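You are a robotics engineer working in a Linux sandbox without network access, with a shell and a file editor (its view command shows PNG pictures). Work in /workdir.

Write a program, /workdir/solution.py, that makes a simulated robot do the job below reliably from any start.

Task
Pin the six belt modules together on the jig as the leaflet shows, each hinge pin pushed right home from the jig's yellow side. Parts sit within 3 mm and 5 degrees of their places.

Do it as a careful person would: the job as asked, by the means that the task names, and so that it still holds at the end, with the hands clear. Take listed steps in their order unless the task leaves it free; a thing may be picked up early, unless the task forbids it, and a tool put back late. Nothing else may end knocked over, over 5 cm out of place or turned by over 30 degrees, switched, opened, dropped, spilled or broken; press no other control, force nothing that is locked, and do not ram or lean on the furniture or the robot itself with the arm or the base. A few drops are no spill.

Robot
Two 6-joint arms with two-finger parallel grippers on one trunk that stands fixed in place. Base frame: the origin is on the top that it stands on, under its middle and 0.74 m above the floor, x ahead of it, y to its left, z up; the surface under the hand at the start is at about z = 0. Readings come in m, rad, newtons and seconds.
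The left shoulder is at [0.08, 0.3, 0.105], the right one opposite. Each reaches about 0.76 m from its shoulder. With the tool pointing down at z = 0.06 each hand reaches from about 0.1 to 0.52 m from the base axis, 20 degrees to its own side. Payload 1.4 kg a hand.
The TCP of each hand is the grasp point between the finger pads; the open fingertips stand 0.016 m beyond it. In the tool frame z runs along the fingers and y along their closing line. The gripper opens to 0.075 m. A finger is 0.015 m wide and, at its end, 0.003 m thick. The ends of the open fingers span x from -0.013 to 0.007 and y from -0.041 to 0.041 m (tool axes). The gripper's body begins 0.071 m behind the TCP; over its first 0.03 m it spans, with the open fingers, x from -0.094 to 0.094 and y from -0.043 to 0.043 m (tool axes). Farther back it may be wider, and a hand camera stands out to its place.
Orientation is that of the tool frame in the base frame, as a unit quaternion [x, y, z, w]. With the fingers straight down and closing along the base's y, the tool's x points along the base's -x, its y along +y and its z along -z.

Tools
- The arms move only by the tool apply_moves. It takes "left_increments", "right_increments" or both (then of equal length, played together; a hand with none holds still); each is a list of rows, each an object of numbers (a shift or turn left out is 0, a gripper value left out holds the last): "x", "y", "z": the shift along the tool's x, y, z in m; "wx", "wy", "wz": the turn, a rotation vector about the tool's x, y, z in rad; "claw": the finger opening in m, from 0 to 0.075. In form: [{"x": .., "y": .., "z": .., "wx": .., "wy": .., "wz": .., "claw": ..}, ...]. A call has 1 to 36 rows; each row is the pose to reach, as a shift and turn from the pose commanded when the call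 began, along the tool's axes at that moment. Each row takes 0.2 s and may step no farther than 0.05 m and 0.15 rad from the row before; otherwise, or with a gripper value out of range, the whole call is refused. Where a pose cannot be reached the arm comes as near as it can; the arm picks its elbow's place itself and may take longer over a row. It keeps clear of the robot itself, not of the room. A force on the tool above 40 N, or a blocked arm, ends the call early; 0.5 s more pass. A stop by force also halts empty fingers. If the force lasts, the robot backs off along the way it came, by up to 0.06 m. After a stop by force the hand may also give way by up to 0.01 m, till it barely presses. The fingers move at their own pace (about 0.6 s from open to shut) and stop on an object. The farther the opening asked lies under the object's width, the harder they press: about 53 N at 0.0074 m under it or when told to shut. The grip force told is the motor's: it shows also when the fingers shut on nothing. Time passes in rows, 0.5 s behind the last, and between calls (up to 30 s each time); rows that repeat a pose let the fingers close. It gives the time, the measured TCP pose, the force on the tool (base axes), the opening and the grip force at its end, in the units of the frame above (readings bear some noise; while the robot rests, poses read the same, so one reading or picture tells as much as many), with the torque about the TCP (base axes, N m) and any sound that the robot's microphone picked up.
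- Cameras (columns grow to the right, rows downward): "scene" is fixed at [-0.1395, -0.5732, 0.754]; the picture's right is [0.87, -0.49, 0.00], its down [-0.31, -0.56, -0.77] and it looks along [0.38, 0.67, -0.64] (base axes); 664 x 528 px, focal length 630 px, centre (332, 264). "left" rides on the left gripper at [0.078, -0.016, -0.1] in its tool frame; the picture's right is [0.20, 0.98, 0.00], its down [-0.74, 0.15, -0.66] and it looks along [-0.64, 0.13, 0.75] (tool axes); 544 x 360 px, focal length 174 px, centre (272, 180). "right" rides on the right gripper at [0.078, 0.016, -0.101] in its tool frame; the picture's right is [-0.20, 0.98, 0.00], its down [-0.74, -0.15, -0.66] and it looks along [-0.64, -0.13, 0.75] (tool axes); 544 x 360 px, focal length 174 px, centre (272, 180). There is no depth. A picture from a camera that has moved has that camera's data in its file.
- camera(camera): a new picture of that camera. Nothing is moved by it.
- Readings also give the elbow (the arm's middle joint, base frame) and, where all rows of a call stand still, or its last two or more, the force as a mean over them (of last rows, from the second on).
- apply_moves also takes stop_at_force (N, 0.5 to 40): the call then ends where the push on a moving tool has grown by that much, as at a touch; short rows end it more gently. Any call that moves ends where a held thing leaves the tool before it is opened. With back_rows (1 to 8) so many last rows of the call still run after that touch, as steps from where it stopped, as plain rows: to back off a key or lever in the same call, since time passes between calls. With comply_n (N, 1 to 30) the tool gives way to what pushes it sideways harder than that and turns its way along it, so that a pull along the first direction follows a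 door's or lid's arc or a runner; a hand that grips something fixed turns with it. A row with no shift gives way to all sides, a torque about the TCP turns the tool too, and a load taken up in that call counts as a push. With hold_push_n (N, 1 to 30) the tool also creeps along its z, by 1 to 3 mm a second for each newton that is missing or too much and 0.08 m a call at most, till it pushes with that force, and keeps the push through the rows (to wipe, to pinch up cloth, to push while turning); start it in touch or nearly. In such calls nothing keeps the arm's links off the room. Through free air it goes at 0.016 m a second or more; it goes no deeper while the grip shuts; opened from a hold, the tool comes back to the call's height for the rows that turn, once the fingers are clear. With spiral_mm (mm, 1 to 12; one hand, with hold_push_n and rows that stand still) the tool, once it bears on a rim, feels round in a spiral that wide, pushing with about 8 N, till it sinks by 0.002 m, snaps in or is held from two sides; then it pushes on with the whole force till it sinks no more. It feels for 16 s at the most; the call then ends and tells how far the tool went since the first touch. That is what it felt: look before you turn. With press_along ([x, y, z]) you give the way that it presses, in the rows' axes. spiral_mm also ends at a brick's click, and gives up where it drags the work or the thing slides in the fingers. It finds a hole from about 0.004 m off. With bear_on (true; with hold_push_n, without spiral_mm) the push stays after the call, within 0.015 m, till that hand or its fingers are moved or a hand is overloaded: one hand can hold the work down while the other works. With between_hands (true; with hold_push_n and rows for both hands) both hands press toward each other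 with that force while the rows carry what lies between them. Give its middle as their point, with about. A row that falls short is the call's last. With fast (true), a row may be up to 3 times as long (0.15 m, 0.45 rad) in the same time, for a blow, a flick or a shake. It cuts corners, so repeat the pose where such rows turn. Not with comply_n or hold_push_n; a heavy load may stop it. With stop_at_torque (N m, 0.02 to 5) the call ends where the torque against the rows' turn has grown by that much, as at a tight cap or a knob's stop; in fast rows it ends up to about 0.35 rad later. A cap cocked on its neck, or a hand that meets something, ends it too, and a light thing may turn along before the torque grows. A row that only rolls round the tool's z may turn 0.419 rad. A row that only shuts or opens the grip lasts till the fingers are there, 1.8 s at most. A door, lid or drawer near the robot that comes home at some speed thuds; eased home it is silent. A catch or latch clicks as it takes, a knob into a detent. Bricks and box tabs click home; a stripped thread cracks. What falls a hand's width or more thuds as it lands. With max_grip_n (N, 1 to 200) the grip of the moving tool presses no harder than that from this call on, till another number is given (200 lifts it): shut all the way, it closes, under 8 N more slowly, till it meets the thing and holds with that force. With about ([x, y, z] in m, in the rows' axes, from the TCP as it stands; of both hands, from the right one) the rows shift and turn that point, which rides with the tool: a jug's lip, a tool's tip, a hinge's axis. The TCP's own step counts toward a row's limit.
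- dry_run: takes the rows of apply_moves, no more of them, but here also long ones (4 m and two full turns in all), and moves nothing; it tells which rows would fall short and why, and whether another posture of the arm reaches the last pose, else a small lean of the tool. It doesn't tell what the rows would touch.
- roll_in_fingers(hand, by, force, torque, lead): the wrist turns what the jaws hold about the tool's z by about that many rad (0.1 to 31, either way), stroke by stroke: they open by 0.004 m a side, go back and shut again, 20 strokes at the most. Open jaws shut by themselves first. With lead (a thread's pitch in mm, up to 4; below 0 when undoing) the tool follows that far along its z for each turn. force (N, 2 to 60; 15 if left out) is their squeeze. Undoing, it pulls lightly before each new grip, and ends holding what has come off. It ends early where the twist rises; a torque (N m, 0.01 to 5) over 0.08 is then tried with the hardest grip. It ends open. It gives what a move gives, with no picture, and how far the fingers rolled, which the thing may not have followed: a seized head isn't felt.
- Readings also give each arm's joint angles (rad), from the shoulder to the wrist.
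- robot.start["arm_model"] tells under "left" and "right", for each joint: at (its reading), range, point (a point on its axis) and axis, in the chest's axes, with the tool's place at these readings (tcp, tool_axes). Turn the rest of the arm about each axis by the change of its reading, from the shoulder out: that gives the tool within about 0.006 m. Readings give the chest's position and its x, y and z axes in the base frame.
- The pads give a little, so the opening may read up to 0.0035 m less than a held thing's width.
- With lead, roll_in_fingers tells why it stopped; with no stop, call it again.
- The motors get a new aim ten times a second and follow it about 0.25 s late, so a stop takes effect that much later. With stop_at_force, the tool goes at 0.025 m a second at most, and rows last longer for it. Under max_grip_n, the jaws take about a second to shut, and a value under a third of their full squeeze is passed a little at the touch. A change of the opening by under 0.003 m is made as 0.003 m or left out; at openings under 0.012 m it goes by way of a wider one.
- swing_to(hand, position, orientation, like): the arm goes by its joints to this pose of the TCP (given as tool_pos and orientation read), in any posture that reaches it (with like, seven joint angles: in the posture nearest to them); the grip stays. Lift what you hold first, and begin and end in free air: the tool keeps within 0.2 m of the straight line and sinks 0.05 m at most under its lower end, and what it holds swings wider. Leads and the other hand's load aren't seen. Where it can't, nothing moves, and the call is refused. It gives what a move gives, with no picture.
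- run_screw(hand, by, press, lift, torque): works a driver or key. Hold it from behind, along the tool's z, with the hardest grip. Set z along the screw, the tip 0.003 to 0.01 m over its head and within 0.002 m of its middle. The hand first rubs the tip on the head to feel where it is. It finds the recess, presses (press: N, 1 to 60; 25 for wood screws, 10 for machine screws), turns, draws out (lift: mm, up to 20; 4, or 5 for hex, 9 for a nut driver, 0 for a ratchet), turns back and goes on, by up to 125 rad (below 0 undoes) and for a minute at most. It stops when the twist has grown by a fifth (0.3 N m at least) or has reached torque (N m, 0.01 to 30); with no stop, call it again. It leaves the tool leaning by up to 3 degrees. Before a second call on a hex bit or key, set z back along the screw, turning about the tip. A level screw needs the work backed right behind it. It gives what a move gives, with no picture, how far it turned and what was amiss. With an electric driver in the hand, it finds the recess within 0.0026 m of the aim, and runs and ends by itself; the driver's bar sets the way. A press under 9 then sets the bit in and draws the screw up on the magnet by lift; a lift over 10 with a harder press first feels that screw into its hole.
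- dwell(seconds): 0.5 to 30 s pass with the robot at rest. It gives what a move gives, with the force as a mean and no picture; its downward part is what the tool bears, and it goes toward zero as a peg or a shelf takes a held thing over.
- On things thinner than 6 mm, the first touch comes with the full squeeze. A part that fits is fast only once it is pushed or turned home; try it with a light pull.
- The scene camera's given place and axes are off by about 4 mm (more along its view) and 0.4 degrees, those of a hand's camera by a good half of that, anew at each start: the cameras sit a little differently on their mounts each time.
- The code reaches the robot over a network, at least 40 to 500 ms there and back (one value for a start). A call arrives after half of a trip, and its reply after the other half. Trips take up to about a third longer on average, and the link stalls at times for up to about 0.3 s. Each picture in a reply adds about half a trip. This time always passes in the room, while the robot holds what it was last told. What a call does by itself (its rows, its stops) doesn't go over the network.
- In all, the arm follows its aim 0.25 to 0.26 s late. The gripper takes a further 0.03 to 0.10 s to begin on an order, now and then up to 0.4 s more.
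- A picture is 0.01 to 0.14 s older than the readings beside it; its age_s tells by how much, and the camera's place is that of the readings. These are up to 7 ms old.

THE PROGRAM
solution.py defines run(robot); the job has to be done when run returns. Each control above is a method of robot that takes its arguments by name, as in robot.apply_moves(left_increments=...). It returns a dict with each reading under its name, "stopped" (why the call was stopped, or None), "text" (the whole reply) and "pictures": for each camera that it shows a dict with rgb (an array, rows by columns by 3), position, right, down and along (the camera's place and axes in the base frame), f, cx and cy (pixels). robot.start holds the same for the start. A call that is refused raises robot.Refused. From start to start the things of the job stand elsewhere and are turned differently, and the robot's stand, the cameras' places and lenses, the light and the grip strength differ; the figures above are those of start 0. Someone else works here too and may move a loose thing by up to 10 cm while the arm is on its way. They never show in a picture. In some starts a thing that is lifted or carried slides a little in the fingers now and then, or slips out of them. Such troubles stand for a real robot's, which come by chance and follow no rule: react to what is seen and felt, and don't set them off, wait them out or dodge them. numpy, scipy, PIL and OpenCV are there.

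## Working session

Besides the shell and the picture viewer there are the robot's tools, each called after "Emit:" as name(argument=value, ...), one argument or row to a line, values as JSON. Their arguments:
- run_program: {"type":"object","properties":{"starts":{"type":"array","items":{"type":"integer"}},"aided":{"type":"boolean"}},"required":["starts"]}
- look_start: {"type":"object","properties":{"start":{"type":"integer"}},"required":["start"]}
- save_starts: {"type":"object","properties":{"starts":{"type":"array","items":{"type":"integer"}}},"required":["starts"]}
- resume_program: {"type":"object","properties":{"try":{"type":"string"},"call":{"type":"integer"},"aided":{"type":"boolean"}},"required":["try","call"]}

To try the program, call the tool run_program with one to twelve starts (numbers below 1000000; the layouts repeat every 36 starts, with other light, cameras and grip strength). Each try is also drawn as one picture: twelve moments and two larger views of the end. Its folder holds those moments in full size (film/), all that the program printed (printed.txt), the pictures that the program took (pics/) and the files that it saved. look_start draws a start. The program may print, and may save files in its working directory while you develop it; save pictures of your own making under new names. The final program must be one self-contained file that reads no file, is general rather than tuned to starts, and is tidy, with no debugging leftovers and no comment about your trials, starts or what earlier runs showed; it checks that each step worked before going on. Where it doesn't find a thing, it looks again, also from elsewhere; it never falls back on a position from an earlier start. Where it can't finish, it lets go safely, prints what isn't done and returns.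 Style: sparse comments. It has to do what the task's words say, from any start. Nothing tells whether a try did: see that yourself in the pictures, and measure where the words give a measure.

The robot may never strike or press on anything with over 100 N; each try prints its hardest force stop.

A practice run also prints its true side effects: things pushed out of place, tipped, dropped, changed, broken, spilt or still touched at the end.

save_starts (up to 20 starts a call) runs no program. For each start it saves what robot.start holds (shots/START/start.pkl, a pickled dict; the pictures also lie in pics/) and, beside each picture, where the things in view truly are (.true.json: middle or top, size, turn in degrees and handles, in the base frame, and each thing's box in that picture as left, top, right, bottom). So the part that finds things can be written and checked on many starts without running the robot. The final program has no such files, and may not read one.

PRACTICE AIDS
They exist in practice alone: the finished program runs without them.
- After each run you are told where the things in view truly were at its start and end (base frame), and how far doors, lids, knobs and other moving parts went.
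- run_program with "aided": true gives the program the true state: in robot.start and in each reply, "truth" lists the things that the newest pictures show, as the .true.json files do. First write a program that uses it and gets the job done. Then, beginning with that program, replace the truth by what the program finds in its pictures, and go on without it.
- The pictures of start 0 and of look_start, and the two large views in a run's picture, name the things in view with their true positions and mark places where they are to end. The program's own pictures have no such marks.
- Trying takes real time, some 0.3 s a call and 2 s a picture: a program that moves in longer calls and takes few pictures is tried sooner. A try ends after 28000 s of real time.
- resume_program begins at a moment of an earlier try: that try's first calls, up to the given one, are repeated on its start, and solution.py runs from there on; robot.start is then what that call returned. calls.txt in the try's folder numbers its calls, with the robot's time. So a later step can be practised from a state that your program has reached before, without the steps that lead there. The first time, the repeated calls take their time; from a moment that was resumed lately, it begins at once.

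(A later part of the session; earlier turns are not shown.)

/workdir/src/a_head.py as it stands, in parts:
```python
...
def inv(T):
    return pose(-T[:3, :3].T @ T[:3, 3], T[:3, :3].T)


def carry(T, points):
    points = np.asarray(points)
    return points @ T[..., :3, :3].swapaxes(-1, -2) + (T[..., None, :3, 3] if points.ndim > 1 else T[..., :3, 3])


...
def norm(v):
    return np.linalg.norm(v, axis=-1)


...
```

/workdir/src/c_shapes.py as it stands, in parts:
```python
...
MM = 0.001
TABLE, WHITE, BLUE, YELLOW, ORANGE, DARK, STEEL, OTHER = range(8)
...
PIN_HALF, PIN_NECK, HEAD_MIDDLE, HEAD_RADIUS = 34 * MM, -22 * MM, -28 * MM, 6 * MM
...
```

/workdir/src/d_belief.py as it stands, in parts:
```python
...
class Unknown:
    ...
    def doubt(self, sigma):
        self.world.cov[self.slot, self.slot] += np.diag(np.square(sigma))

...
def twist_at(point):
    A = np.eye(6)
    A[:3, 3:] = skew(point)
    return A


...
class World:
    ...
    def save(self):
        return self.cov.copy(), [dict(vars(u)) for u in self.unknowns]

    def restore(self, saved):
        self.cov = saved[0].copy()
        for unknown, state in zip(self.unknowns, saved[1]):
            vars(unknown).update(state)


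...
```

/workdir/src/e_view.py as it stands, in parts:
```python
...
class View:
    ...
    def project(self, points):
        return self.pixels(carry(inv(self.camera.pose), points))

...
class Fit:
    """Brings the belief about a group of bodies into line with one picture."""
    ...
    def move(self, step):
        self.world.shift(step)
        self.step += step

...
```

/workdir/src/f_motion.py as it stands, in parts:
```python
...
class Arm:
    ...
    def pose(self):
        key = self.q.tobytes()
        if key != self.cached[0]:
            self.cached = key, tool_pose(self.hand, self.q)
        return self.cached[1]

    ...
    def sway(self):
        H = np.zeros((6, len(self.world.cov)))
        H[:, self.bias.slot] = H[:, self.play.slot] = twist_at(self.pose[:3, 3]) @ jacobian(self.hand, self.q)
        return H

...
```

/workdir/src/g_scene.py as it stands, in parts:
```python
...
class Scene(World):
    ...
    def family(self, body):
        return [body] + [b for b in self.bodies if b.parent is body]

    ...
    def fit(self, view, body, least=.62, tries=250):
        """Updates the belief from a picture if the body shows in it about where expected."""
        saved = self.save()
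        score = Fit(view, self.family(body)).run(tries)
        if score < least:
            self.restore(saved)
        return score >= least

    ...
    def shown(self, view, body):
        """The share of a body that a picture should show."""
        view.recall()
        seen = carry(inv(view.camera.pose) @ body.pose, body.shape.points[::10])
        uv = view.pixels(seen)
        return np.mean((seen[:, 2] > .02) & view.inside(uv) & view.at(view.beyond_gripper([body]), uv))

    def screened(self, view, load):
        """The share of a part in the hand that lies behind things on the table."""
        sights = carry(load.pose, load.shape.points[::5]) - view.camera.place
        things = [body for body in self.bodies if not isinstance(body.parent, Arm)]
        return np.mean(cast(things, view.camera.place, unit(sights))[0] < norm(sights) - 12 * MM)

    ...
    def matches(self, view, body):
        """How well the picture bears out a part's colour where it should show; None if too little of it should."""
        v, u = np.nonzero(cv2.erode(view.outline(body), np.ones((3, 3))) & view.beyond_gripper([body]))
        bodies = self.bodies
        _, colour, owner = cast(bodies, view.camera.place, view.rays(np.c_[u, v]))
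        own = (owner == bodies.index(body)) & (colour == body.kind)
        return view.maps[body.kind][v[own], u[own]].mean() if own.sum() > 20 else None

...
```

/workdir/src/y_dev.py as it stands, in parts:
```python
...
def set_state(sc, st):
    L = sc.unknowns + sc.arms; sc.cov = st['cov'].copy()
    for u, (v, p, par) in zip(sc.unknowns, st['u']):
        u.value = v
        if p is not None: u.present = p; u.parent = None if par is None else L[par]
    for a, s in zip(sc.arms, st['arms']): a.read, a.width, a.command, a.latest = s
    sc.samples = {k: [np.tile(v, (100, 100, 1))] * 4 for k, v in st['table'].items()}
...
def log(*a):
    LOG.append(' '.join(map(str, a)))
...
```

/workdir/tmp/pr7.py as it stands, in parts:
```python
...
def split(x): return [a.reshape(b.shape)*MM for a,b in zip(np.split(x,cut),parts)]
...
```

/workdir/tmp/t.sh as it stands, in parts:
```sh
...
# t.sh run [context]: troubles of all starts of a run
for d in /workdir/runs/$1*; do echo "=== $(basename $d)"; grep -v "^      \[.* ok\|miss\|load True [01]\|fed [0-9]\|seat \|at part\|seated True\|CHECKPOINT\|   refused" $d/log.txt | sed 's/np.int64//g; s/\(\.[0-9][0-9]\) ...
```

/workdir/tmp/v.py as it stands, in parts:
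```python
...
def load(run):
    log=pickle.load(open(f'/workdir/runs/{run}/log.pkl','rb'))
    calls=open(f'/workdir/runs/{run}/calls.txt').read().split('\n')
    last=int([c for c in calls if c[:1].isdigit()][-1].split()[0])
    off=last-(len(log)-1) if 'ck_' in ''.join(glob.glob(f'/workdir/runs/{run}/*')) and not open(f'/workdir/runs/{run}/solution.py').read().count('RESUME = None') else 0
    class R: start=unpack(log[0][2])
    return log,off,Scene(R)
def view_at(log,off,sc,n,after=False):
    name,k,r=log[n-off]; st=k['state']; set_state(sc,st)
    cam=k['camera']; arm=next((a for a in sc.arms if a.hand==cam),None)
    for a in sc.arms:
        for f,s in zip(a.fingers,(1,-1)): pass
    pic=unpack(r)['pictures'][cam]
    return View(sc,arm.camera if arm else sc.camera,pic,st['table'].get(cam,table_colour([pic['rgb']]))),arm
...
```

View /workdir/tmp/a.png

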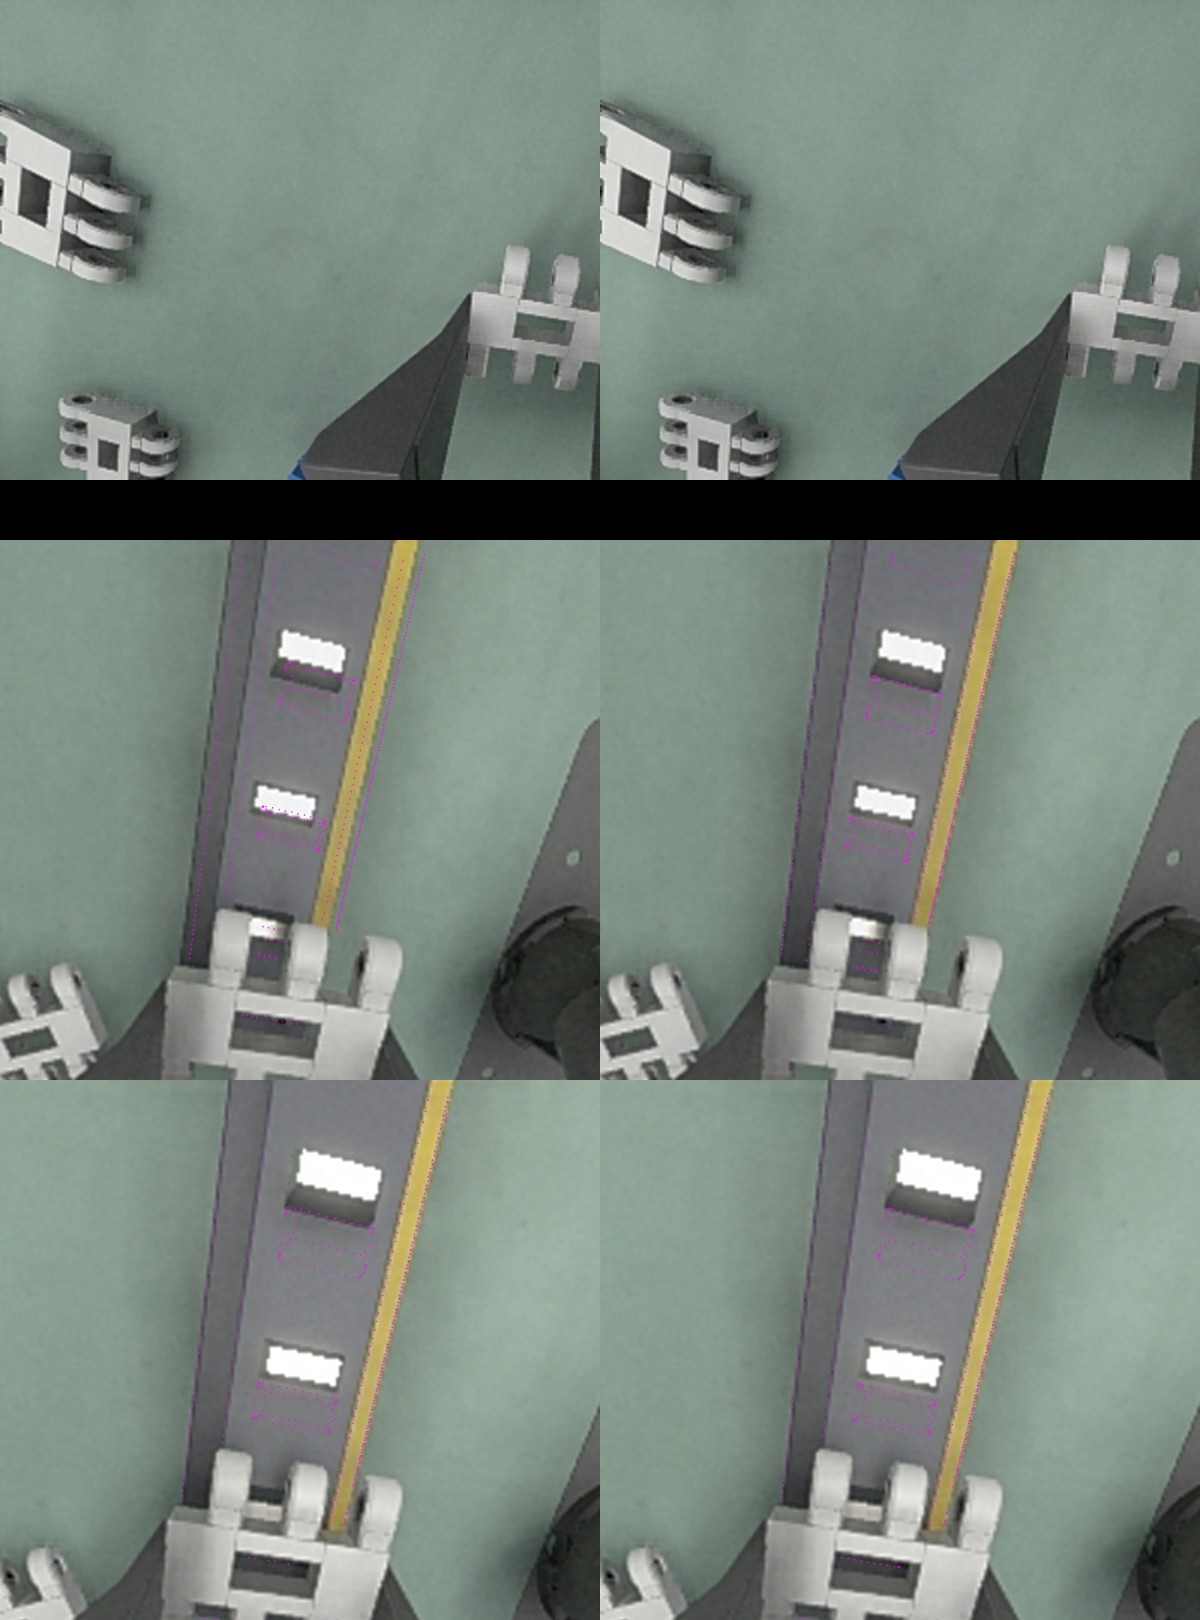

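```bash
cd /workdir && export OMP_NUM_THREADS=1 && cp -r src old/src_035 && cat tmp/ed.py && cat > tmp/q10.py <<'E'
exec(open('/workdir/tmp/v.py').read().split("if __name__")[0])
def scan(sc,v):
    saved=sc.save(); group=sc.family(sc.jig)
    H=sc.jig.sway()-v.camera.sway(); S=H@sc.cov@H.T+1e-12*np.eye(6); K=sc.cov@H.T@np.linalg.inv(S)
    ax=sc.jig.pose[:3,1]; A=np.linalg.inv(twist_at(v.camera.place+v.camera.pose[:3,2]*.13))[:3]
    sig=np.sqrt(ax@A@S@A.T@ax)
    t=time.time(); f=Fit(v,group); s=f.run(250); first=f.step.copy(); t0=time.time()-t
    def m2(st): r=H@st; return r@np.linalg.solve(S,r)
    out=[(0,s,m2(first),ax@A@H@first*1e3)]
    t=time.time()
    for d in (-9,-4.5,4.5,9):
        sc.restore(saved); f=Fit(v,group); f.move(first+K@np.r_[d*MM*ax,0,0,0]); s=f.run(0)
        out.append((d,s,m2(f.step),ax@A@H@f.step*1e3))
    return sig,out,t0,time.time()-t
for run in sys.argv[1:]:
    L,off,sc=load(run); cnt=0
    for n,(name,k,r) in enumerate(L):
        if name=='camera' and k['camera']!='scene' and n>16:
            v,arm=view_at(L,off,sc,n+off)
            if not sc.jig.present or sc.shown(v,sc.jig)<.3 or len(sc.family(sc.jig))>3: continue
            sig,out,t0,t1=scan(sc,v)
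            other=[o for o in out[1:] if abs(o[3]-out[0][3])>1.5]
            b=max(other,key=lambda o:o[1]-.002*o[2]) if other else None
            print(run[4:],n,len(sc.family(sc.jig))-1,'sig %.1f'%(sig*1e3),'s %.2f m %.0f y %.1f'%out[0][1:], '| alt %.1f s %.2f m %.0f y %.1f'%b if b else '','WIN' if b and b[1]-.002*b[2]>out[0][1]-.002*out[0][2] else '','t %.2f %.2f'%(t0,t1),flush=True)
            cnt+=1
            if cnt>13: break
E
python tmp/q10.py 035_start288 035_start291 > tmp/o1.txt & python tmp/q10.py 035_start307 035_start289 035_start302 > tmp/o2.txt; wait; cat tmp/o1.txt tmp/o2.txt
```

```text
def sub(f,a,b,n=1):
    f='/workdir/src/'+f if '/' not in f else f
    s=open(f).read(); assert s.count(a)>=1,(f,a); open(f,'w').write(s.replace(a,b) if n==0 else s.replace(a,b,n))
def span(f,a,b,new):
    f='/workdir/src/'+f
    s=open(f).read(); i=s.index(a); j=s.index(b,i+1) if b else len(s); open(f,'w').write(s[:i]+new+s[j:])
start288 21 0 sig 2.9 s 0.93 m 20 y -6.7   t 0.15 0.19
start288 23 0 sig 1.3 s 0.94 m 2 y -0.2   t 0.08 0.14
start288 27 0 sig 1.3 s 0.91 m 1 y -0.6   t 0.09 0.19
start288 30 0 sig 1.7 s 0.73 m 7 y 3.6 | alt -9.0 s 0.84 m 13 y -4.4 WIN t 0.09 0.16
start288 32 0 sig 0.9 s 0.68 m 8 y 2.0 | alt -4.5 s 0.67 m 10 y -2.1  t 0.08 0.18
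start288 34 0 sig 0.4 s 0.69 m 2 y 0.4   t 0.07 0.17
start288 43 0 sig 1.1 s 0.76 m 2 y 0.4 | alt -4.5 s 0.73 m 10 y -2.1  t 0.09 0.17
start288 45 0 sig 0.9 s 0.70 m 3 y 1.1 | alt -4.5 s 0.66 m 6 y -1.8  t 0.08 0.17
start288 52 0 sig 1.0 s 0.72 m 1 y 0.4 | alt -4.5 s 0.70 m 6 y -1.5  t 0.10 0.17
start288 54 0 sig 0.8 s 0.71 m 2 y 0.8 | alt -4.5 s 0.72 m 6 y -1.8  t 0.08 0.19
start288 56 0 sig 0.3 s 0.70 m 1 y 0.1   t 0.06 0.18
start288 58 0 sig 0.2 s 0.71 m 2 y 0.1   t 0.06 0.19
start288 60 0 sig 0.3 s 0.71 m 1 y 0.0   t 0.06 0.18
start288 68 0 sig 1.3 s 0.91 m 43 y -3.3 | alt 9.0 s 0.75 m 10 y 3.0  t 0.12 0.25
start291 29 0 sig 2.0 s 0.94 m 5 y -0.6 | alt -4.5 s 0.84 m 10 y -5.1  t 0.09 0.16
start291 31 0 sig 1.1 s 0.92 m 2 y 0.2 | alt -4.5 s 0.82 m 20 y -4.6  t 0.08 0.15
start291 36 1 sig 1.3 s 0.91 m 1 y -0.2 | alt 4.5 s 0.72 m 6 y 2.4  t 0.09 0.21
start291 46 1 sig 1.7 s 0.93 m 0 y -0.3 | alt 4.5 s 0.84 m 4 y 2.7  t 0.11 0.20
start291 48 1 sig 1.0 s 0.91 m 2 y 0.7 | alt -9.0 s 0.82 m 12 y -3.2  t 0.08 0.17
start291 52 1 sig 0.2 s 0.90 m 5 y -0.4   t 0.06 0.18
start291 57 2 sig 1.2 s 0.89 m 1 y -0.3 | alt 4.5 s 0.75 m 2 y 1.5  t 0.10 0.24
start291 59 2 sig 1.8 s 0.85 m 1 y 0.6 | alt 4.5 s 0.58 m 10 y 4.9  t 0.15 0.23
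start291 65 2 sig 1.2 s 0.87 m 2 y 1.1 | alt -4.5 s 0.53 m 4 y -2.2  t 0.13 0.28
start291 67 2 sig 1.6 s 0.93 m 0 y -0.2 | alt 4.5 s 0.81 m 2 y 1.7  t 0.11 0.26
start291 69 2 sig 0.9 s 0.89 m 1 y 0.2 | alt 9.0 s 0.72 m 17 y 3.2  t 0.12 0.31
start291 71 2 sig 0.3 s 0.90 m 3 y 0.3   t 0.09 0.31
start307 26 0 sig 2.9 s 0.86 m 0 y 0.1   t 0.10 0.21
start307 28 0 sig 2.2 s 0.87 m 1 y 1.3   t 0.11 0.23
start307 55 0 sig 1.7 s 0.93 m 2 y -0.4 | alt 4.5 s 0.85 m 7 y 2.9  t 0.10 0.16
start307 57 0 sig 1.0 s 0.93 m 3 y 0.1 | alt -4.5 s 0.83 m 4 y -1.4  t 0.09 0.15
start307 62 1 sig 1.2 s 0.90 m 0 y 0.1 | alt -4.5 s 0.73 m 14 y -3.9  t 0.10 0.22
start307 72 1 sig 1.5 s 0.93 m 0 y -0.3 | alt 4.5 s 0.86 m 7 y 3.3  t 0.11 0.23
start307 74 1 sig 0.9 s 0.92 m 1 y 0.1 | alt 4.5 s 0.81 m 25 y 3.8  t 0.09 0.20
start307 79 2 sig 1.1 s 0.91 m 0 y -0.1 | alt -4.5 s 0.71 m 16 y -3.9  t 0.12 0.32
start307 89 2 sig 1.4 s 0.93 m 0 y -0.0 | alt 4.5 s 0.82 m 4 y 2.3  t 0.12 0.27
start307 91 2 sig 0.8 s 0.91 m 1 y 0.1 | alt -9.0 s 0.75 m 25 y -3.8  t 0.12 0.30
start289 23 0 sig 1.7 s 0.85 m 2 y 1.4   t 0.07 0.18
start289 28 0 sig 1.3 s 0.91 m 1 y 0.4   t 0.07 0.16
start289 30 0 sig 1.7 s 0.93 m 4 y -0.7 | alt 9.0 s 0.76 m 4 y 2.1  t 0.09 0.19
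start289 32 0 sig 1.0 s 0.94 m 1 y 0.2 | alt -9.0 s 0.75 m 6 y -1.8  t 0.06 0.16
start289 37 1 sig 1.3 s 0.92 m 1 y 0.1 | alt -9.0 s 0.74 m 11 y -3.8  t 0.12 0.28
start289 47 1 sig 1.8 s 0.89 m 3 y -0.2 | alt -4.5 s 0.77 m 4 y -2.3  t 0.12 0.26
start289 49 1 sig 1.1 s 0.89 m 0 y -0.0 | alt -4.5 s 0.69 m 4 y -2.0  t 0.10 0.25
start289 54 2 sig 1.3 s 0.90 m 1 y -0.1 | alt 4.5 s 0.64 m 9 y 3.7  t 0.14 0.37
start289 65 2 sig 1.8 s 0.87 m 1 y -1.0 | alt -4.5 s 0.74 m 3 y -2.5  t 0.14 0.33
start289 67 2 sig 1.0 s 0.88 m 1 y -0.3 | alt -4.5 s 0.72 m 8 y -2.1  t 0.14 0.31
start289 69 2 sig 0.2 s 0.88 m 10 y 0.5   t 0.10 0.33
start302 28 0 sig 2.8 s 0.87 m 7 y 4.4 | alt -4.5 s 0.78 m 5 y -0.5  t 0.13 0.19
start302 30 0 sig 1.0 s 0.90 m 1 y -0.5 | alt -9.0 s 0.78 m 26 y -4.7  t 0.08 0.19
start302 32 0 sig 0.3 s 0.91 m 1 y 0.2   t 0.06 0.17
start302 34 0 sig 0.3 s 0.88 m 0 y -0.0   t 0.07 0.17
start302 36 0 sig 0.2 s 0.89 m 2 y 0.3   t 0.06 0.17
start302 41 1 sig 1.2 s 0.90 m 1 y 0.3 | alt -4.5 s 0.71 m 9 y -3.0  t 0.10 0.24
start302 53 1 sig 2.1 s 0.64 m 6 y -2.0 | alt 9.0 s 0.92 m 6 y 2.1 WIN t 0.13 0.18
start302 60 1 sig 2.5 s 0.84 m 6 y 1.6 | alt -9.0 s 0.63 m 11 y -3.2  t 0.15 0.28
start302 62 1 sig 1.0 s 0.86 m 4 y 0.2   t 0.12 0.27
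start302 66 1 sig 1.2 s 0.85 m 1 y -0.2   t 0.12 0.28
start302 68 1 sig 1.5 s 0.88 m 5 y 1.0 | alt -4.5 s 0.79 m 6 y -0.6  t 0.15 0.23
start302 70 1 sig 0.9 s 0.90 m 4 y 1.0 | alt -9.0 s 0.78 m 5 y -0.7  t 0.12 0.20
start302 72 1 sig 0.2 s 0.91 m 3 y 0.2   t 0.08 0.20
start302 74 1 sig 0.3 s 0.90 m 1 y -0.2   t 0.09 0.19
```

```bash
cd /workdir && python - <<'E'
import glob,re,numpy as np
A=[];B=[]
for f in glob.glob('runs/03[0-5]*/log.txt'):
    for l in open(f):
        m=re.match(r'\s+seat (\S+) \[(.*)\]',l)
        if m:
            v=list(map(float,m[2].split())); (A if float(m[1])>0 else B).append(v)
A=np.array(A);B=np.array(B); np.set_printoptions(precision=1,suppress=True,linewidth=200)
print(len(A),np.percentile(A[:,2],[0,2,5,10,25,50,75,95,100])); print(len(B),np.percentile(B[:,2],[0,2,5,10,25,50,75,95,100]))
print(np.sort(A[:,2])[:25]); print(np.sort(B[:,2])[:25])
E
grep -n "pin 4\|pin 5" runs/035_start307/log.txt | head -3;  awk '/CHECKPOINT pin 4/{f=1} f' runs/035_start307/log.txt | sed 's/np.int64//g; s/\(\.[0-9][0-9]\)[0-9]*/\1/g' | grep -v "jig ok\|refused" | cut -c1-170 | head -150
```

```text
208 [-12.1  -4.5  -2.3  -0.8  -0.1   0.4   0.9   1.6   2.7]
194 [-3.1 -2.7 -2.4 -2.2 -1.8 -1.6 -1.3 -0.9 -0.6]
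[-12.1  -8.1  -5.   -4.7  -4.5  -4.4  -2.9  -2.6  -2.5  -2.4  -2.4  -2.2  -2.1  -2.   -1.9  -1.9  -1.9  -1.6  -1.3  -1.2  -0.9  -0.8  -0.8  -0.7  -0.7]
[-3.1 -3.  -2.9 -2.8 -2.7 -2.6 -2.6 -2.5 -2.5 -2.4 -2.4 -2.3 -2.3 -2.3 -2.3 -2.3 -2.3 -2.2 -2.2 -2.2 -2.2 -2.1 -2.1 -2.1 -2.1]
184:CHECKPOINT pin 4 is not home 165
200:CHECKPOINT pin 4 is not home 184
219:CHECKPOINT pin 4 is not home 202
CHECKPOINT pin 4 is not home 165
PLAN 4 [ 219.8 -628.    20.7] right 13.26 turn 3 grip 13 variant 0 rest [ 300.  -252.6    0. ] [(0, 0, 70), (0, 34, 70)]
      [169] rack ok e0.85 c0.92 n2135 [-0.8  3.5  4.9 -1.4 -1.3  1. ]
      [171] rack ok e0.82 c0.89 n2562 [ 0.   0.2 -1.  -2.3 -3.2 -1.5]
   miss [-1.3  0.7 -0.8  0.9  7.9 -2.9]
      [176] rack ok e0.74 c0.94 n2577 [-0.1 -0.5 -0.1 -1.4 -2.6  0.5]
   at part [-0.8  1.5  0.   0.8  5.1 -0.6]
   width 0.01
      [179] rack ok e0.86 c0.92 n1936 [-1.7  1.8  1.5  0.4  0.4  1.6]
      [179] 4 ok e0.55 c0.90 n221 
   load True 0.19
      [181] 4 ok e0.83 c0.90 n224 
   load True 0.25
CHECKPOINT pin 4 is not home 184
PLAN 4 [ 220.6 -586.9   20.8] right 8.92 turn 3 grip 14 variant 0 rest [300.  -72.8   0. ] [(0, 0, 71), (0, 19, 71)]
      [187] rack ok e0.83 c0.94 n1970 [-1.4  2.5  2.9 -0.8 -0.9  0.6]
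      [189] rack ok e0.82 c0.94 n2337 [ 1.1  2.4  1.2 -1.1 -1.4 -1.8]
   miss [-1.6  0.   0.6 -3.2  3.4 -0.3]
      [191] rack ok e0.80 c0.92 n2347 [-0.2 -0.3  0.3 -0.2 -0.4 -0.2]
   miss [ 0.  -0.6 -0.1  2.2  0.4 -0. ]
      [193] rack ok e0.78 c0.94 n2548 [-0.6 -0.1 -0.2  0.1 -0.6  0.8]
   at part [-0.  -0.2  0.1 -0.9  0.9 -2.8]
   width 0.01
      [196] rack ok e0.84 c0.90 n1786 [-0.5  0.2  1.5 -0.4 -0.2  0.4]
      [196] 4 ok e0.65 c0.91 n229 
   load True 0.28
      [199] 4 ok e0.87 c0.90 n234 
   load True 0.57
CHECKPOINT pin 4 is not home 202
PLAN 4 [299.9 -72.8   4.5] left 7.9 turn 3 grip 71 variant 19 rest None []
      [207] 4 ok e0.82 c0.79 n160 [ 0.8  0.8  0.9  0.9 -1.6 -0.1]
      [209] 4 FAIL e0.58 c0.64 n174 [0.4 1.4 0.7 0.1 0.2 0.1]
      [209] 4 ok e0.59 c0.65 n171 [ 0.1  0.5  0.3  0.   0.1 -0. ]
   miss [ 2.3  0.3  0.4  0.3 -1.9 -0.1]
      [211] 4 FAIL e0.56 c0.66 n172 [-0.  -0.1 -0.  -0.   0.2 -0.1]
      [211] 4 ok e0.57 c0.66 n172 [ 0.  -0.  -0.  -0.   0.1 -0. ]
   miss [0.4 0.1 0.1 0.8 1.  4. ]
      [216] 4 FAIL e0.53 c0.63 n180 [ 0.2  0.3  0.1 -0.1  0.1  0.1]
      [216] 4 ok e0.53 c0.63 n179 [ 0.   0.   0.  -0.   0.1 -0. ]
   at part [ 2.7 -0.  -4.4  3.8 -5.9  4.6]
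   width 0.00
      [219] 4 ok e0.54 c0.83 n92 
   load True 1.56
      [222] rack ok e0.64 c0.92 n729 [ 0.2  0.1 -0.5  0.9 -0.  -1.5]
      [222] 4 ok e0.43 c0.74 n51 
   load True 0.55
      [224] rack ok e0.54 c0.91 n155 [-0.  -0.   0.1 -0.1 -0.  -0. ]
      [224] 4 ok e0.33 c0.49 n43 
   load True 6.99
TROUBLE pin 4 is not home a part is not in the fingers as it was
CHECKPOINT pin 4 is not home 225
PLAN 4 [ 146.4 -286.7   76.8] left 9.62 turn 0 grip 0 variant 0 rest [200.  -13.3   0. ] [(0, 0, 71), (0, 19, 71)]
      [227] rack ok e0.79 c0.65 n220 [-0.   0.   0.1 -0.3 -0.1 -0.2]
      [227] 4 ok e0.78 c0.80 n92 
   load True 7.77
CHECKPOINT pin 4 is not home 232
PLAN 4 [199.9 -13.3   4.5] left 8.11 turn 3 grip 71 variant 19 rest None []
      [234] rack ok e0.74 c0.60 n213 [-0.1  0.   0.1 -0.3 -0.1 -0.2]
      [234] 4 ok e0.62 c0.84 n169 [ 0.  -0.1 -0.   0.2  0.1 -0. ]
      [236] rack FAIL e0.56 c0.62 n148 [-0.1  0.1  0.1 -0.3 -0.1 -0.2]
      [236] 4 ok e0.53 c0.74 n176 [-0.1 -0.5  0.1  0.6  0.3 -0.5]
   miss [-1.9 -0.3 -0.3  2.6  1.2 -1.7]
      [238] rack FAIL e0.54 c0.65 n152 [-0.1  0.1  0.  -0.3 -0.2 -0.3]
      [238] 4 FAIL e0.50 c0.70 n173 [ 0.1 -0.  -0.   0.1  0.   0.1]
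      [238] 4 ok e0.51 c0.70 n174 [ 0.1 -0.1  0.   0.2  0.1  0. ]
   miss [ 0.8 -0.4  0.8 -4.  -0.9  1.5]
      [243] rack FAIL e0.55 c0.64 n140 [-0.   0.1  0.1 -0.5 -0.1  0.1]
      [243] 4 FAIL e0.39 c0.58 n182 [-0.  -0.4  0.1  0.5  0.3 -0.4]
      [243] 4 ok e0.43 c0.61 n183 [ 0.  -0.  -0.  -0.   0.1 -0. ]
TROUBLE pin 4 is not home a pin is not where it was
   pin? [218.  -31.4   9.8] 0.8
   found pin [198.2 -11.4   4.1] [-69.2  71.9  -6.8] None
CHECKPOINT pin 4 is not home 250
PLAN 4 [198.2 -11.4   4.1] left 8.81 turn 3 grip 71 variant 19 rest None []
      [253] rack ok e0.76 c0.64 n206 [-0.1 -0.   0.1 -0.3 -0.2 -0.2]
      [253] 4 ok e0.60 c0.84 n164 [ 0.1 -0.2  0.   0.4 -0.1  0.3]
      [255] rack ok e0.67 c0.66 n149 [-0.1  0.1  0.  -0.3 -0.2 -0.3]
      [255] 4 FAIL e0.52 c0.67 n171 [-0.  -0.3  0.1  0.3  0.2 -0.2]
      [255] 4 ok e0.51 c0.69 n170 [ 0.1 -0.1  0.   0.1  0.1  0. ]
   miss [ 1.1 -1.2  1.3 -3.1  2.5 19.3]
      [260] rack FAIL e0.56 c0.64 n143 [-0.   0.1  0.1 -0.3 -0.1 -0.1]
      [260] 4 FAIL e0.37 c0.56 n182 [ 0.1 -0.2  0.   0.2  0.2 -0.1]
      [260] 4 ok e0.40 c0.58 n183 [ 0.  -0.   0.   0.   0.1 -0. ]
   at part [-0.3  1.7 -0.9  3.5 -2.4 -2.4]
   width 0.00
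      [263] rack ok e0.76 c0.61 n208 [-0.1 -0.   0.2 -0.3 -0.2 -0.1]
      [263] 4 ok e0.76 c0.82 n88 
   load True 0.73
      [265] rack ok e0.66 c0.89 n594 [ 0.  -0.2  0.5 -0.7  0.4  0.8]
      [265] 4 ok e0.49 c0.56 n60 
   load True 4.2
TROUBLE pin 4 is not home a part is not in the fingers as it was
      [271] rack ok e0.76 c0.91 n1003 [ 0.5  0.6 -0.2  0.2  0.4  0.3]
      [271] 1 ok e0.81 c0.89 n263 
   seated True [ 0.2 -0.5 -0.2 -5.1  8.1 -7.7]
      [271] 2 ok e0.76 c0.90 n303 
   seated True [ 0.6  0.2 -0.4  0.6 24.8 -1.5]
      [273] rack ok e0.81 c0.95 n745 [ 1.1 -0.2 -0.6  0.6  0.8  1. ]
      [273] 1 ok e0.85 c0.89 n202 
   seated True [-0.3  0.1  0.2 22.9  1.1  1.3]
      [273] 1 ok e0.87 c0.89 n212 
   seated True [-0.3 -0.3  0.2  4.4  1.2  1.2]
      [275] rack ok e0.85 c0.88 n751 [ 0.1 -0.1 -0.  -0.1  0.  -0.3]
      [275] 2 ok e0.75 c0.87 n302 
   seated True [  0.3  -0.8  -0.9 -17.8   8.2  16.3]
      [275] 1 ok e0.85 c0.86 n217 
   seated True [ 0.3  0.1  0.  -9.8  6.9  3.1]
CHECKPOINT pin 4 is not home 275
PLAN 4 [343.4 342.7 237.8] left 10.07 turn 0 grip 0 variant 0 rest [ 350.  -133.4    0. ] [(0, 0, 71), (0, 19, 71)]
      [278] rack FAIL e0.62 c0.58 n277 [-0.   0.1 -0.1  0.  -0.2 -0.2]
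      [278] 4 ok e0.81 c0.86 n88 
   load True 3.75
CHECKPOINT pin 4 is not home 282
PLAN 4 [ 350.  -133.3    4.5] left 9.18 turn 3 grip 71 variant 19 rest None []
      [284] rack ok e0.66 c0.62 n239 [ 0.1  0.1 -0.2  0.2  0.1 -0.2]
      [284] 4 ok e0.77 c0.82 n171 [ 0.2 -0.1 -0.1  0.1  0.4 -0. ]
      [286] 4 ok e0.57 c0.70 n173 [ 0.  -0.1 -0.   0.   0.2 -0.1]
   miss [ 1.4 -0.9  0.3 -2.9 -0.5 -3.1]
      [291] 4 FAIL e0.40 c0.56 n184 [-0.  -0.2 -0.1  0.1  0.4 -0.4]
      [291] 4 ok e0.43 c0.57 n183 [ 0.  -0.1  0.  -0.   0.1 -0.1]
   at part [-2.1  1.3 -1.2  5.3  6.7 -1.5]
   width 0.00
      [294] rack FAIL e0.60 c0.59 n281 [ 0.   0.1 -0.2  0.1 -0.1 -0.3]
      [294] 4 ok e0.73 c0.84 n86 
   load True 0.53
      [296] rack ok e0.67 c0.89 n544 [-0.1 -0.1  0.1  0.1 -0.5 -0.4]
      [296] 4 ok e0.59 c0.63 n56 
   load True 2.71
TROUBLE pin 4 is not home a part is not in the fingers as it was
CHECKPOINT pin 4 is not home 297
PLAN 4 [ 149.9 -285.6   82.3] left 11.09 turn 0 grip 0 variant 0 rest [200.  -13.3   0. ] [(0, 0, 71), (0, 19, 71)]
      [299] 4 ok e0.78 c0.88 n94 
   load True 2.93
CHECKPOINT pin 4 is not home 304
PLAN 4 [200.  -13.2   4.5] left 10.23 turn 3 grip 71 variant 19 rest None []
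      [306] rack FAIL e0.00 c0.00 n0 [0. 0. 0. 0. 0. 0.]
      [306] 4 ok e0.52 c0.82 n169 [ 0.  -0.1 -0.1  0.3 -0.1  0.4]
      [308] rack FAIL e0.00 c0.00 n0 [0. 0. 0. 0. 0. 0.]
      [308] 4 ok e0.62 c0.74 n175 [ 0.   0.1 -0.1  0.   0.1 -0.1]
   miss [-0.8  0.9 -0.3  3.3  4.   3.3]
      [310] rack FAIL e0.00 c0.00 n0 [0. 0. 0. 0. 0. 0.]
      [310] 4 FAIL e0.43 c0.58 n183 [-0.8 -0.9 -1.2 -0.6  1.  -0.2]
      [310] 4 FAIL e0.25 c0.61 n183 [-0.1 -0.5 -0.4 -0.   0.1 -0.1]
TROUBLE pin 4 is not home something is not where it was
   pin? [203.3 -40.4   8.6] 0.76
   found pin [203.4 -12.7   4.1] [-0.6 99.8 -6.8] None
CHECKPOINT pin 5 is not home 317
TROUBLE pin 5 is not home no hand can bring a part to its place
CHECKPOINT pin 5 is not home 318
TROUBLE pin 5 is not home no hand can bring a part to its place
```

View /workdir/runs/035_start307/film.png

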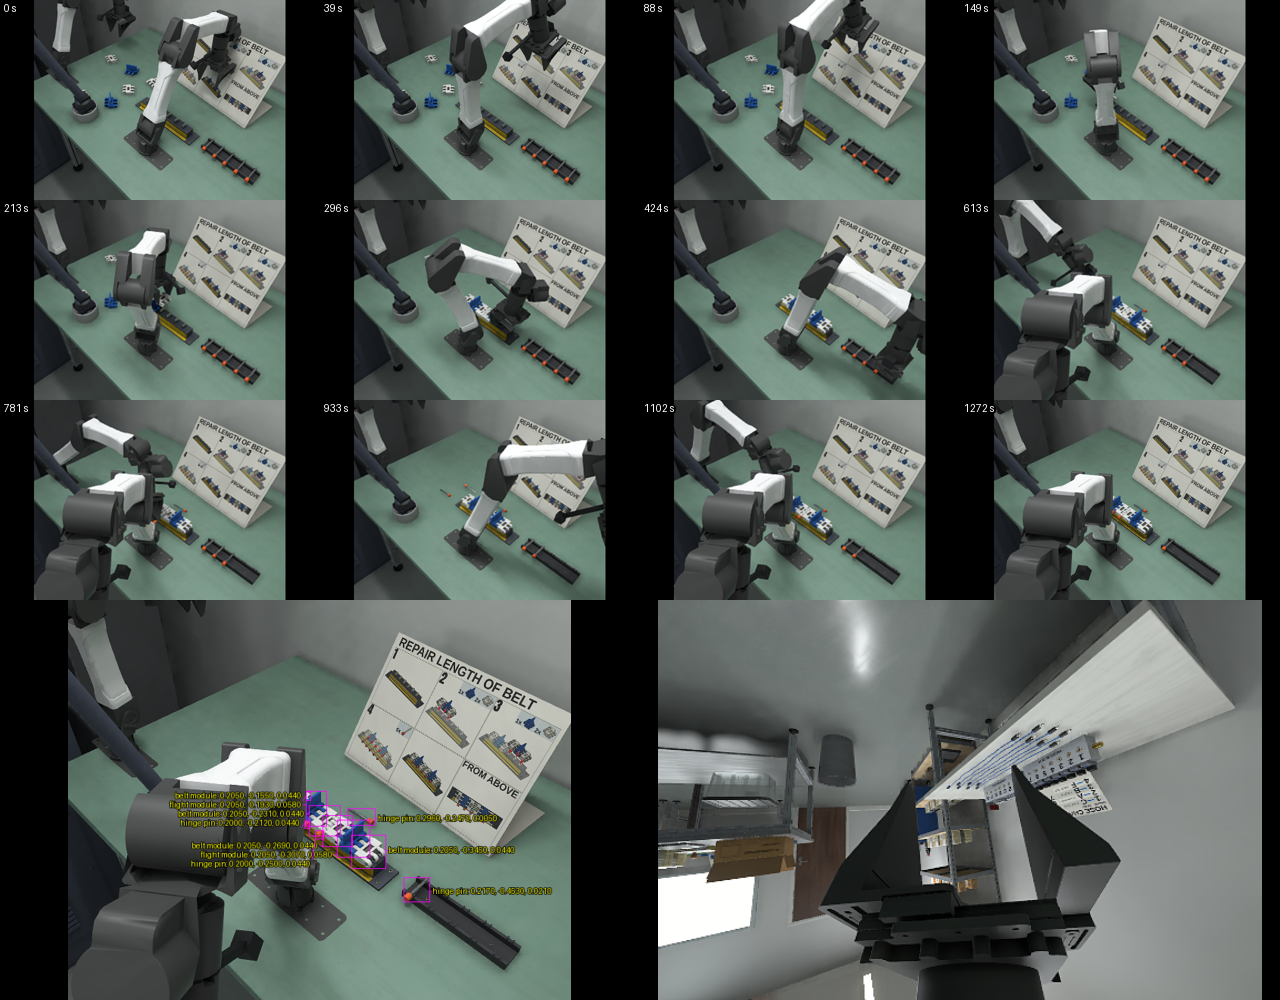

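```bash
cd /workdir && export OMP_NUM_THREADS=1 && python tmp/v.py 035_start307 216 219 222 224 265 296 -c; grep -h "PLAN 4\|PUSH" runs/034_start*/log.txt runs/034_start*/log.txt 2>/dev/null | head -0; ls runs | grep 034; for d in runs/034_start{235,271}; do [ -d $d ] && grep "PLAN 4\|PUSH\|TROUBLE\|CHECKPOINT pin" $d/log.txt | sed 's/np.int64//g' | cut -c1-160; done
```

```text
034_start245
034_start246
034_start247
034_start248
034_start249
034_start250
034_start251
034_start252
034_start271
034_start278
034_start280
CHECKPOINT pin 4 is not home 174
PLAN 4 [ 218.9 -628.2   20.5] right 10.58 turn 3 grip 2 variant 0 rest [ 300.  -192.7    0. ] [(0, 0, 71), (0, 19, 71)]
CHECKPOINT pin 4 is not home 192
PLAN 4 [ 300.  -192.6    4.5] left 9.21 turn 3 grip 71 variant 19 rest None []
TROUBLE pin 4 is not home something is not where it was
CHECKPOINT pin 4 is not home 213
PLAN 4 [ 218.9 -586.3   20.7] right 9.53 turn 3 grip 14 variant 0 rest [200.  -12.6   0. ] [(0, 0, 71), (0, 19, 71)]
CHECKPOINT pin 4 is not home 231
TROUBLE pin 4 is not home the right arm was stopped: out of reach
CHECKPOINT pin 4 is not home 233
PLAN 4 [199.9 -12.6   4.5] left 8.96 turn 3 grip 71 variant 19 rest None []
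PUSH 3 left 2.32 lean 0 roll -45 yaw 270
CHECKPOINT pin 5 is not home 278
PLAN 4 [ 219.3 -542.5   20.6] right 18.55 turn 3 grip 15 variant 0 rest [300. -73.   0.] [(0, 0, 71), (0, 48, 71)]
CHECKPOINT pin 5 is not home 303
PLAN 4 [299.9 -72.9   4.5] left 17.32 turn 3 grip 71 variant 48 rest None []
PUSH 4 right 5.74 lean -10 roll 45 yaw 270
CHECKPOINT pin 3 is not home 364
PLAN 4 [ 219.8 -501.    20.5] right 5.77 turn 3 grip 15 variant 0 rest [200. -13.   0.] [(0, 0, 63), (0, 20, 63)]
CHECKPOINT pin 3 is not home 388
PLAN 4 [200.1 -13.1   4.5] left 4.71 turn 3 grip 63 variant 20 rest None []
PUSH 2 left 0.97 lean 0 roll -30 yaw 270
CHECKPOINT pin 2 is not home 448
PLAN 4 [ 220.  -456.7   20.5] right 6.18 turn 4 grip 41 variant 35 rest None []
PUSH 1 left 1.01 lean 0 roll -30 yaw 270
CHECKPOINT pin 1 is not home 497
PLAN 4 [ 299.8 -192.2    4.1] left 4.5 turn 3 grip 30 variant 5 rest None []
PUSH 0 left 0.28 lean 0 roll -30 yaw 180
```

View /workdir/tmp/a.png

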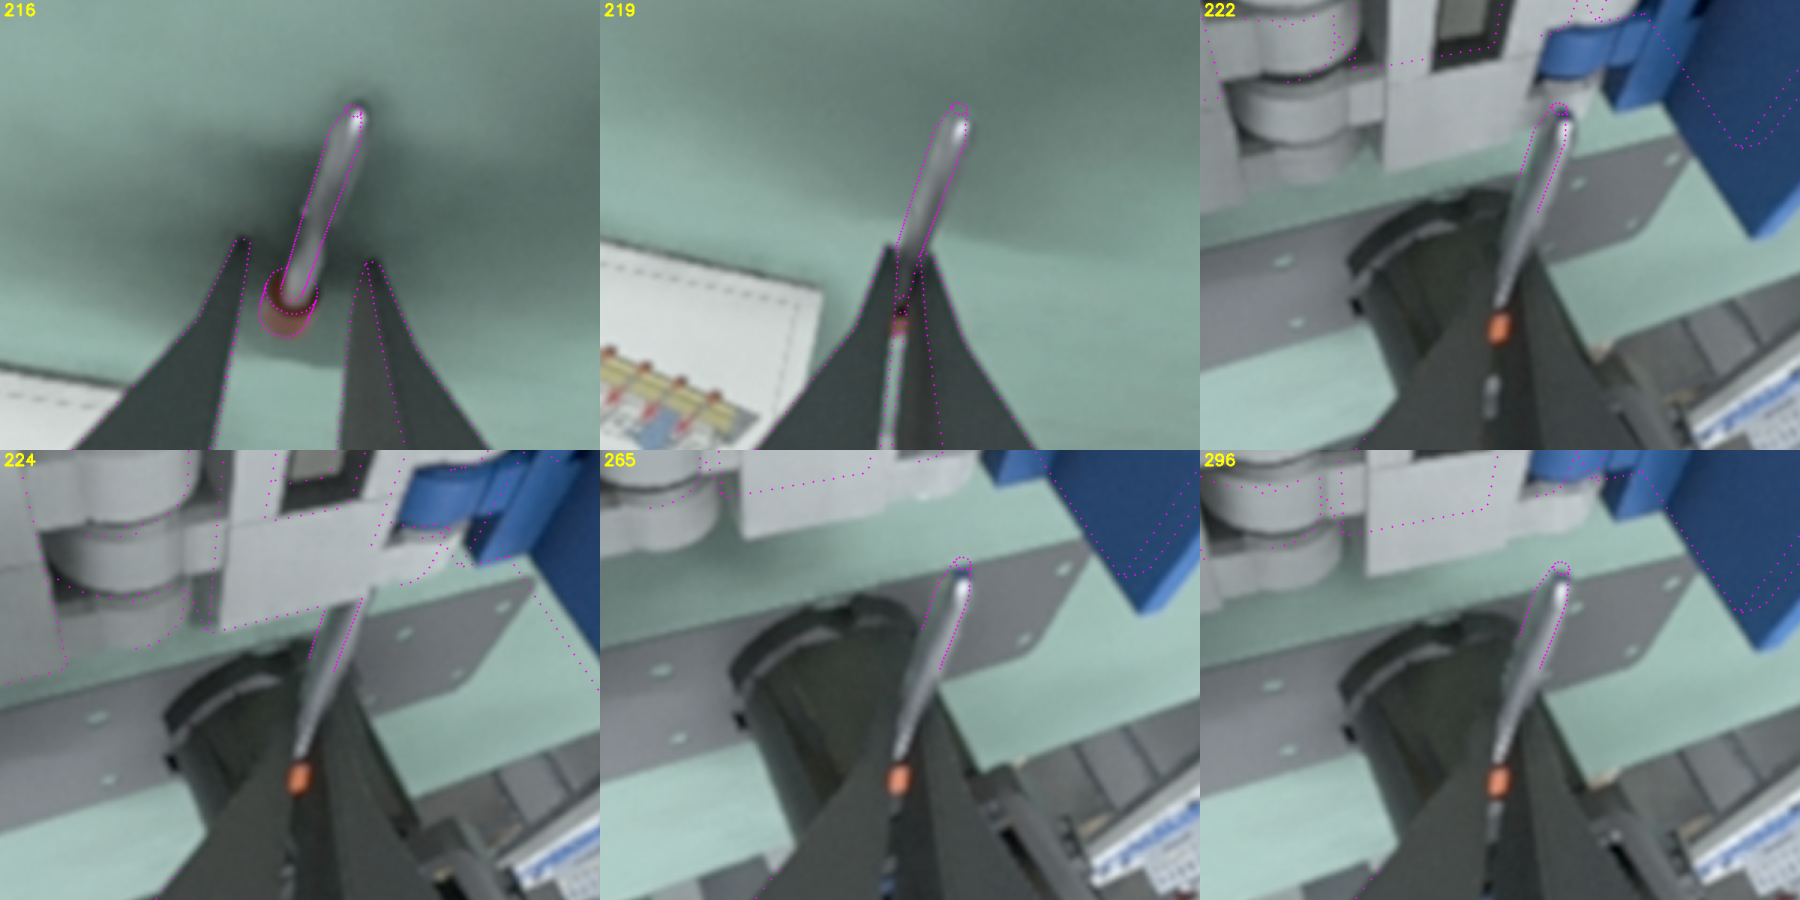

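```bash
cd /workdir && export OMP_NUM_THREADS=1 && cat > tmp/q11.py <<'E'
exec(open('/workdir/tmp/v.py').read().split("if __name__")[0])
for d in sys.argv[1:]:
    run=d.split('/')[-1]
    try: L,off,sc=load(run)
    except Exception as e: continue
    for n,(name,k,r) in enumerate(L):
        if name=='camera' and k['camera']!='scene' and 'state' in k:
            set_state(sc,k['state']); arm=next(a for a in sc.arms if a.hand==k['camera'])
            if not arm.load or arm.load.kind!=ORANGE or arm.width<MM: continue
            v,arm=view_at(L,off,sc,n+off); ld=arm.load
            if sc.shown(v,sc.jig)>.3: sc.fit(v,sc.jig)
            if sc.screened(v,ld)>.3: continue
            across=abs(ld.value[1,:3]); sigma=np.r_[4*MM*(1-across),.15*across]
            marks=np.array([HEAD_MIDDLE*X,PIN_NECK*X,PIN_HALF*X]); before=v.project(carry(ld.pose,marks)); saved=sc.save()
            m=sc.matches(v,ld)
            f=Fit(v,[ld]); s0=f.run(0); sl0=norm(v.project(carry(ld.pose,marks))-before); sc.restore(saved)
            ld.doubt(sigma); g=Fit(v,[ld]); s1=g.run(800); sl=norm(v.project(carry(ld.pose,marks))-before)
            print(run,n+off,'w%.0f'%(arm.width*1e3),'stay %.2f (e%.2f c%.2f) %.1f %.1f'%(s0,f.edge_score,f.colour_score,sl0[:2].mean(),sl0[2]),'free %.2f %.1f %.1f'%(s1,sl[:2].mean(),sl[2]),'match',m if m is None else round(float(m),2),flush=True)
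E
python tmp/q11.py runs/035* runs/032*[0-3] > tmp/o1.txt & python tmp/q11.py runs/034* runs/032*[4-6] > tmp/o2.txt; wait; cat tmp/o1.txt tmp/o2.txt > tmp/o3.txt; wc -l tmp/o3.txt; awk '$12>1.8 || $5<.55' tmp/o3.txt
```

```text
560 tmp/o3.txt
035_start291 187 w4 stay 0.00 (e0.00 c0.65) 0.0 0.0 free 0.00 0.2 0.1 match None
035_start291 190 w4 stay 0.27 (e0.18 c0.42) 0.4 0.1 free 0.39 1.3 8.8 match 0.03
035_start307 219 w4 stay 0.48 (e0.30 c0.77) 0.4 0.6 free 0.67 1.6 5.0 match 0.37
035_start307 222 w4 stay 0.08 (e0.01 c0.68) 0.2 0.4 free 0.63 0.4 2.9 match None
035_start307 224 w4 stay 0.29 (e0.15 c0.56) 0.0 0.0 free 0.40 7.0 6.5 match None
035_start307 227 w4 stay 0.14 (e0.04 c0.54) 2.3 5.0 free 0.79 7.8 11.8 match 0.0
035_start307 265 w4 stay 0.53 (e0.50 c0.57) 0.4 0.9 free 0.52 4.0 2.6 match None
035_start307 278 w4 stay 0.83 (e0.82 c0.83) 2.8 0.2 free 0.84 3.7 3.7 match 0.16
035_start307 296 w4 stay 0.58 (e0.52 c0.64) 0.7 1.3 free 0.62 3.3 2.4 match None
035_start307 299 w4 stay 0.83 (e0.79 c0.88) 2.9 0.0 free 0.83 2.9 0.1 match 0.39
035_start307 399 w4 stay 0.42 (e0.20 c0.87) 0.3 0.4 free 0.65 0.6 3.9 match 0.64
032_start240 178 w11 stay 0.47 (e0.28 c0.78) 0.3 0.2 free 0.46 0.1 2.1 match 0.94
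032_start240 180 w11 stay 0.34 (e0.14 c0.79) 0.3 0.2 free 0.62 0.6 5.3 match 0.94
032_start240 283 w11 stay 0.52 (e0.32 c0.85) 0.2 0.1 free 0.67 0.7 1.4 match 0.88
032_start240 285 w11 stay 0.42 (e0.21 c0.84) 0.1 0.0 free 0.69 0.8 2.1 match 0.89
032_start240 328 w10 stay 0.54 (e0.36 c0.82) 0.5 0.4 free 0.75 0.3 6.9 match 0.91
032_start242 228 w4 stay 0.78 (e0.74 c0.81) 0.1 0.1 free 0.76 3.1 1.1 match 0.44
034_start245 269 w10 stay 0.52 (e0.31 c0.89) 0.2 0.1 free 0.61 0.4 0.2 match 0.9
034_start245 273 w10 stay 0.71 (e0.64 c0.79) 0.1 0.1 free 0.70 2.0 3.1 match 0.74
034_start245 324 w11 stay 0.50 (e0.27 c0.91) 0.1 0.1 free 0.71 0.4 1.8 match 0.88
034_start245 429 w11 stay 0.47 (e0.28 c0.80) 0.3 0.2 free 0.64 1.2 1.4 match 0.84
034_start245 431 w11 stay 0.44 (e0.24 c0.79) 0.3 0.2 free 0.57 0.8 1.6 match 0.86
034_start245 474 w11 stay 0.49 (e0.31 c0.76) 0.5 0.3 free 0.53 0.3 0.8 match 0.78
034_start246 187 w11 stay 0.52 (e0.32 c0.85) 0.1 0.1 free 0.76 0.8 4.0 match 0.92
034_start247 205 w11 stay 0.52 (e0.34 c0.79) 0.7 0.5 free 0.65 1.0 5.1 match 0.9
034_start247 207 w11 stay 0.52 (e0.33 c0.81) 0.7 0.5 free 0.57 1.3 2.7 match 0.89
034_start247 254 w11 stay 0.52 (e0.35 c0.77) 0.6 0.4 free 0.51 0.6 4.3 match 0.9
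034_start250 182 w11 stay 0.49 (e0.29 c0.85) 0.3 0.2 free 0.54 0.8 1.4 match 0.88
034_start250 184 w11 stay 0.41 (e0.22 c0.78) 0.1 0.1 free 0.62 0.9 2.7 match 0.9
034_start250 186 w11 stay 0.41 (e0.21 c0.78) 0.1 0.1 free 0.66 0.4 2.6 match 0.9
034_start250 196 w11 stay 0.51 (e0.35 c0.75) 0.4 0.2 free 0.57 1.3 1.9 match 0.93
034_start250 368 w10 stay 0.67 (e0.59 c0.75) 0.3 0.2 free 0.66 1.9 0.3 match 0.91
034_start251 167 w10 stay 0.47 (e0.26 c0.84) 0.2 0.2 free 0.62 0.9 0.7 match 0.89
034_start251 169 w10 stay 0.46 (e0.28 c0.77) 0.7 0.5 free 0.73 1.1 5.2 match 0.89
034_start251 223 w10 stay 0.54 (e0.35 c0.83) 0.5 0.3 free 0.61 1.2 0.4 match 0.85
034_start251 285 w10 stay 0.50 (e0.28 c0.89) 0.3 0.3 free 0.74 1.3 4.0 match 0.9
034_start251 323 w10 stay 0.51 (e0.35 c0.77) 0.7 0.5 free 0.62 1.3 3.7 match 0.81
034_start251 327 w10 stay 0.52 (e0.38 c0.71) 0.2 0.1 free 0.64 0.6 3.5 match 0.81
034_start251 338 w10 stay 0.52 (e0.35 c0.76) 0.2 0.1 free 0.45 0.1 1.8 match 0.84
034_start271 245 w5 stay 0.52 (e0.44 c0.62) 0.3 0.6 free 0.57 1.5 2.7 match None
034_start271 247 w5 stay 0.56 (e0.50 c0.63) 0.0 0.1 free 0.54 2.0 0.3 match None
032_start236 168 w10 stay 0.52 (e0.35 c0.77) 0.3 0.2 free 0.66 1.4 3.2 match 0.79
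032_start244 256 w4 stay 0.85 (e0.84 c0.86) 1.0 0.2 free 0.85 2.7 0.4 match 0.59
```

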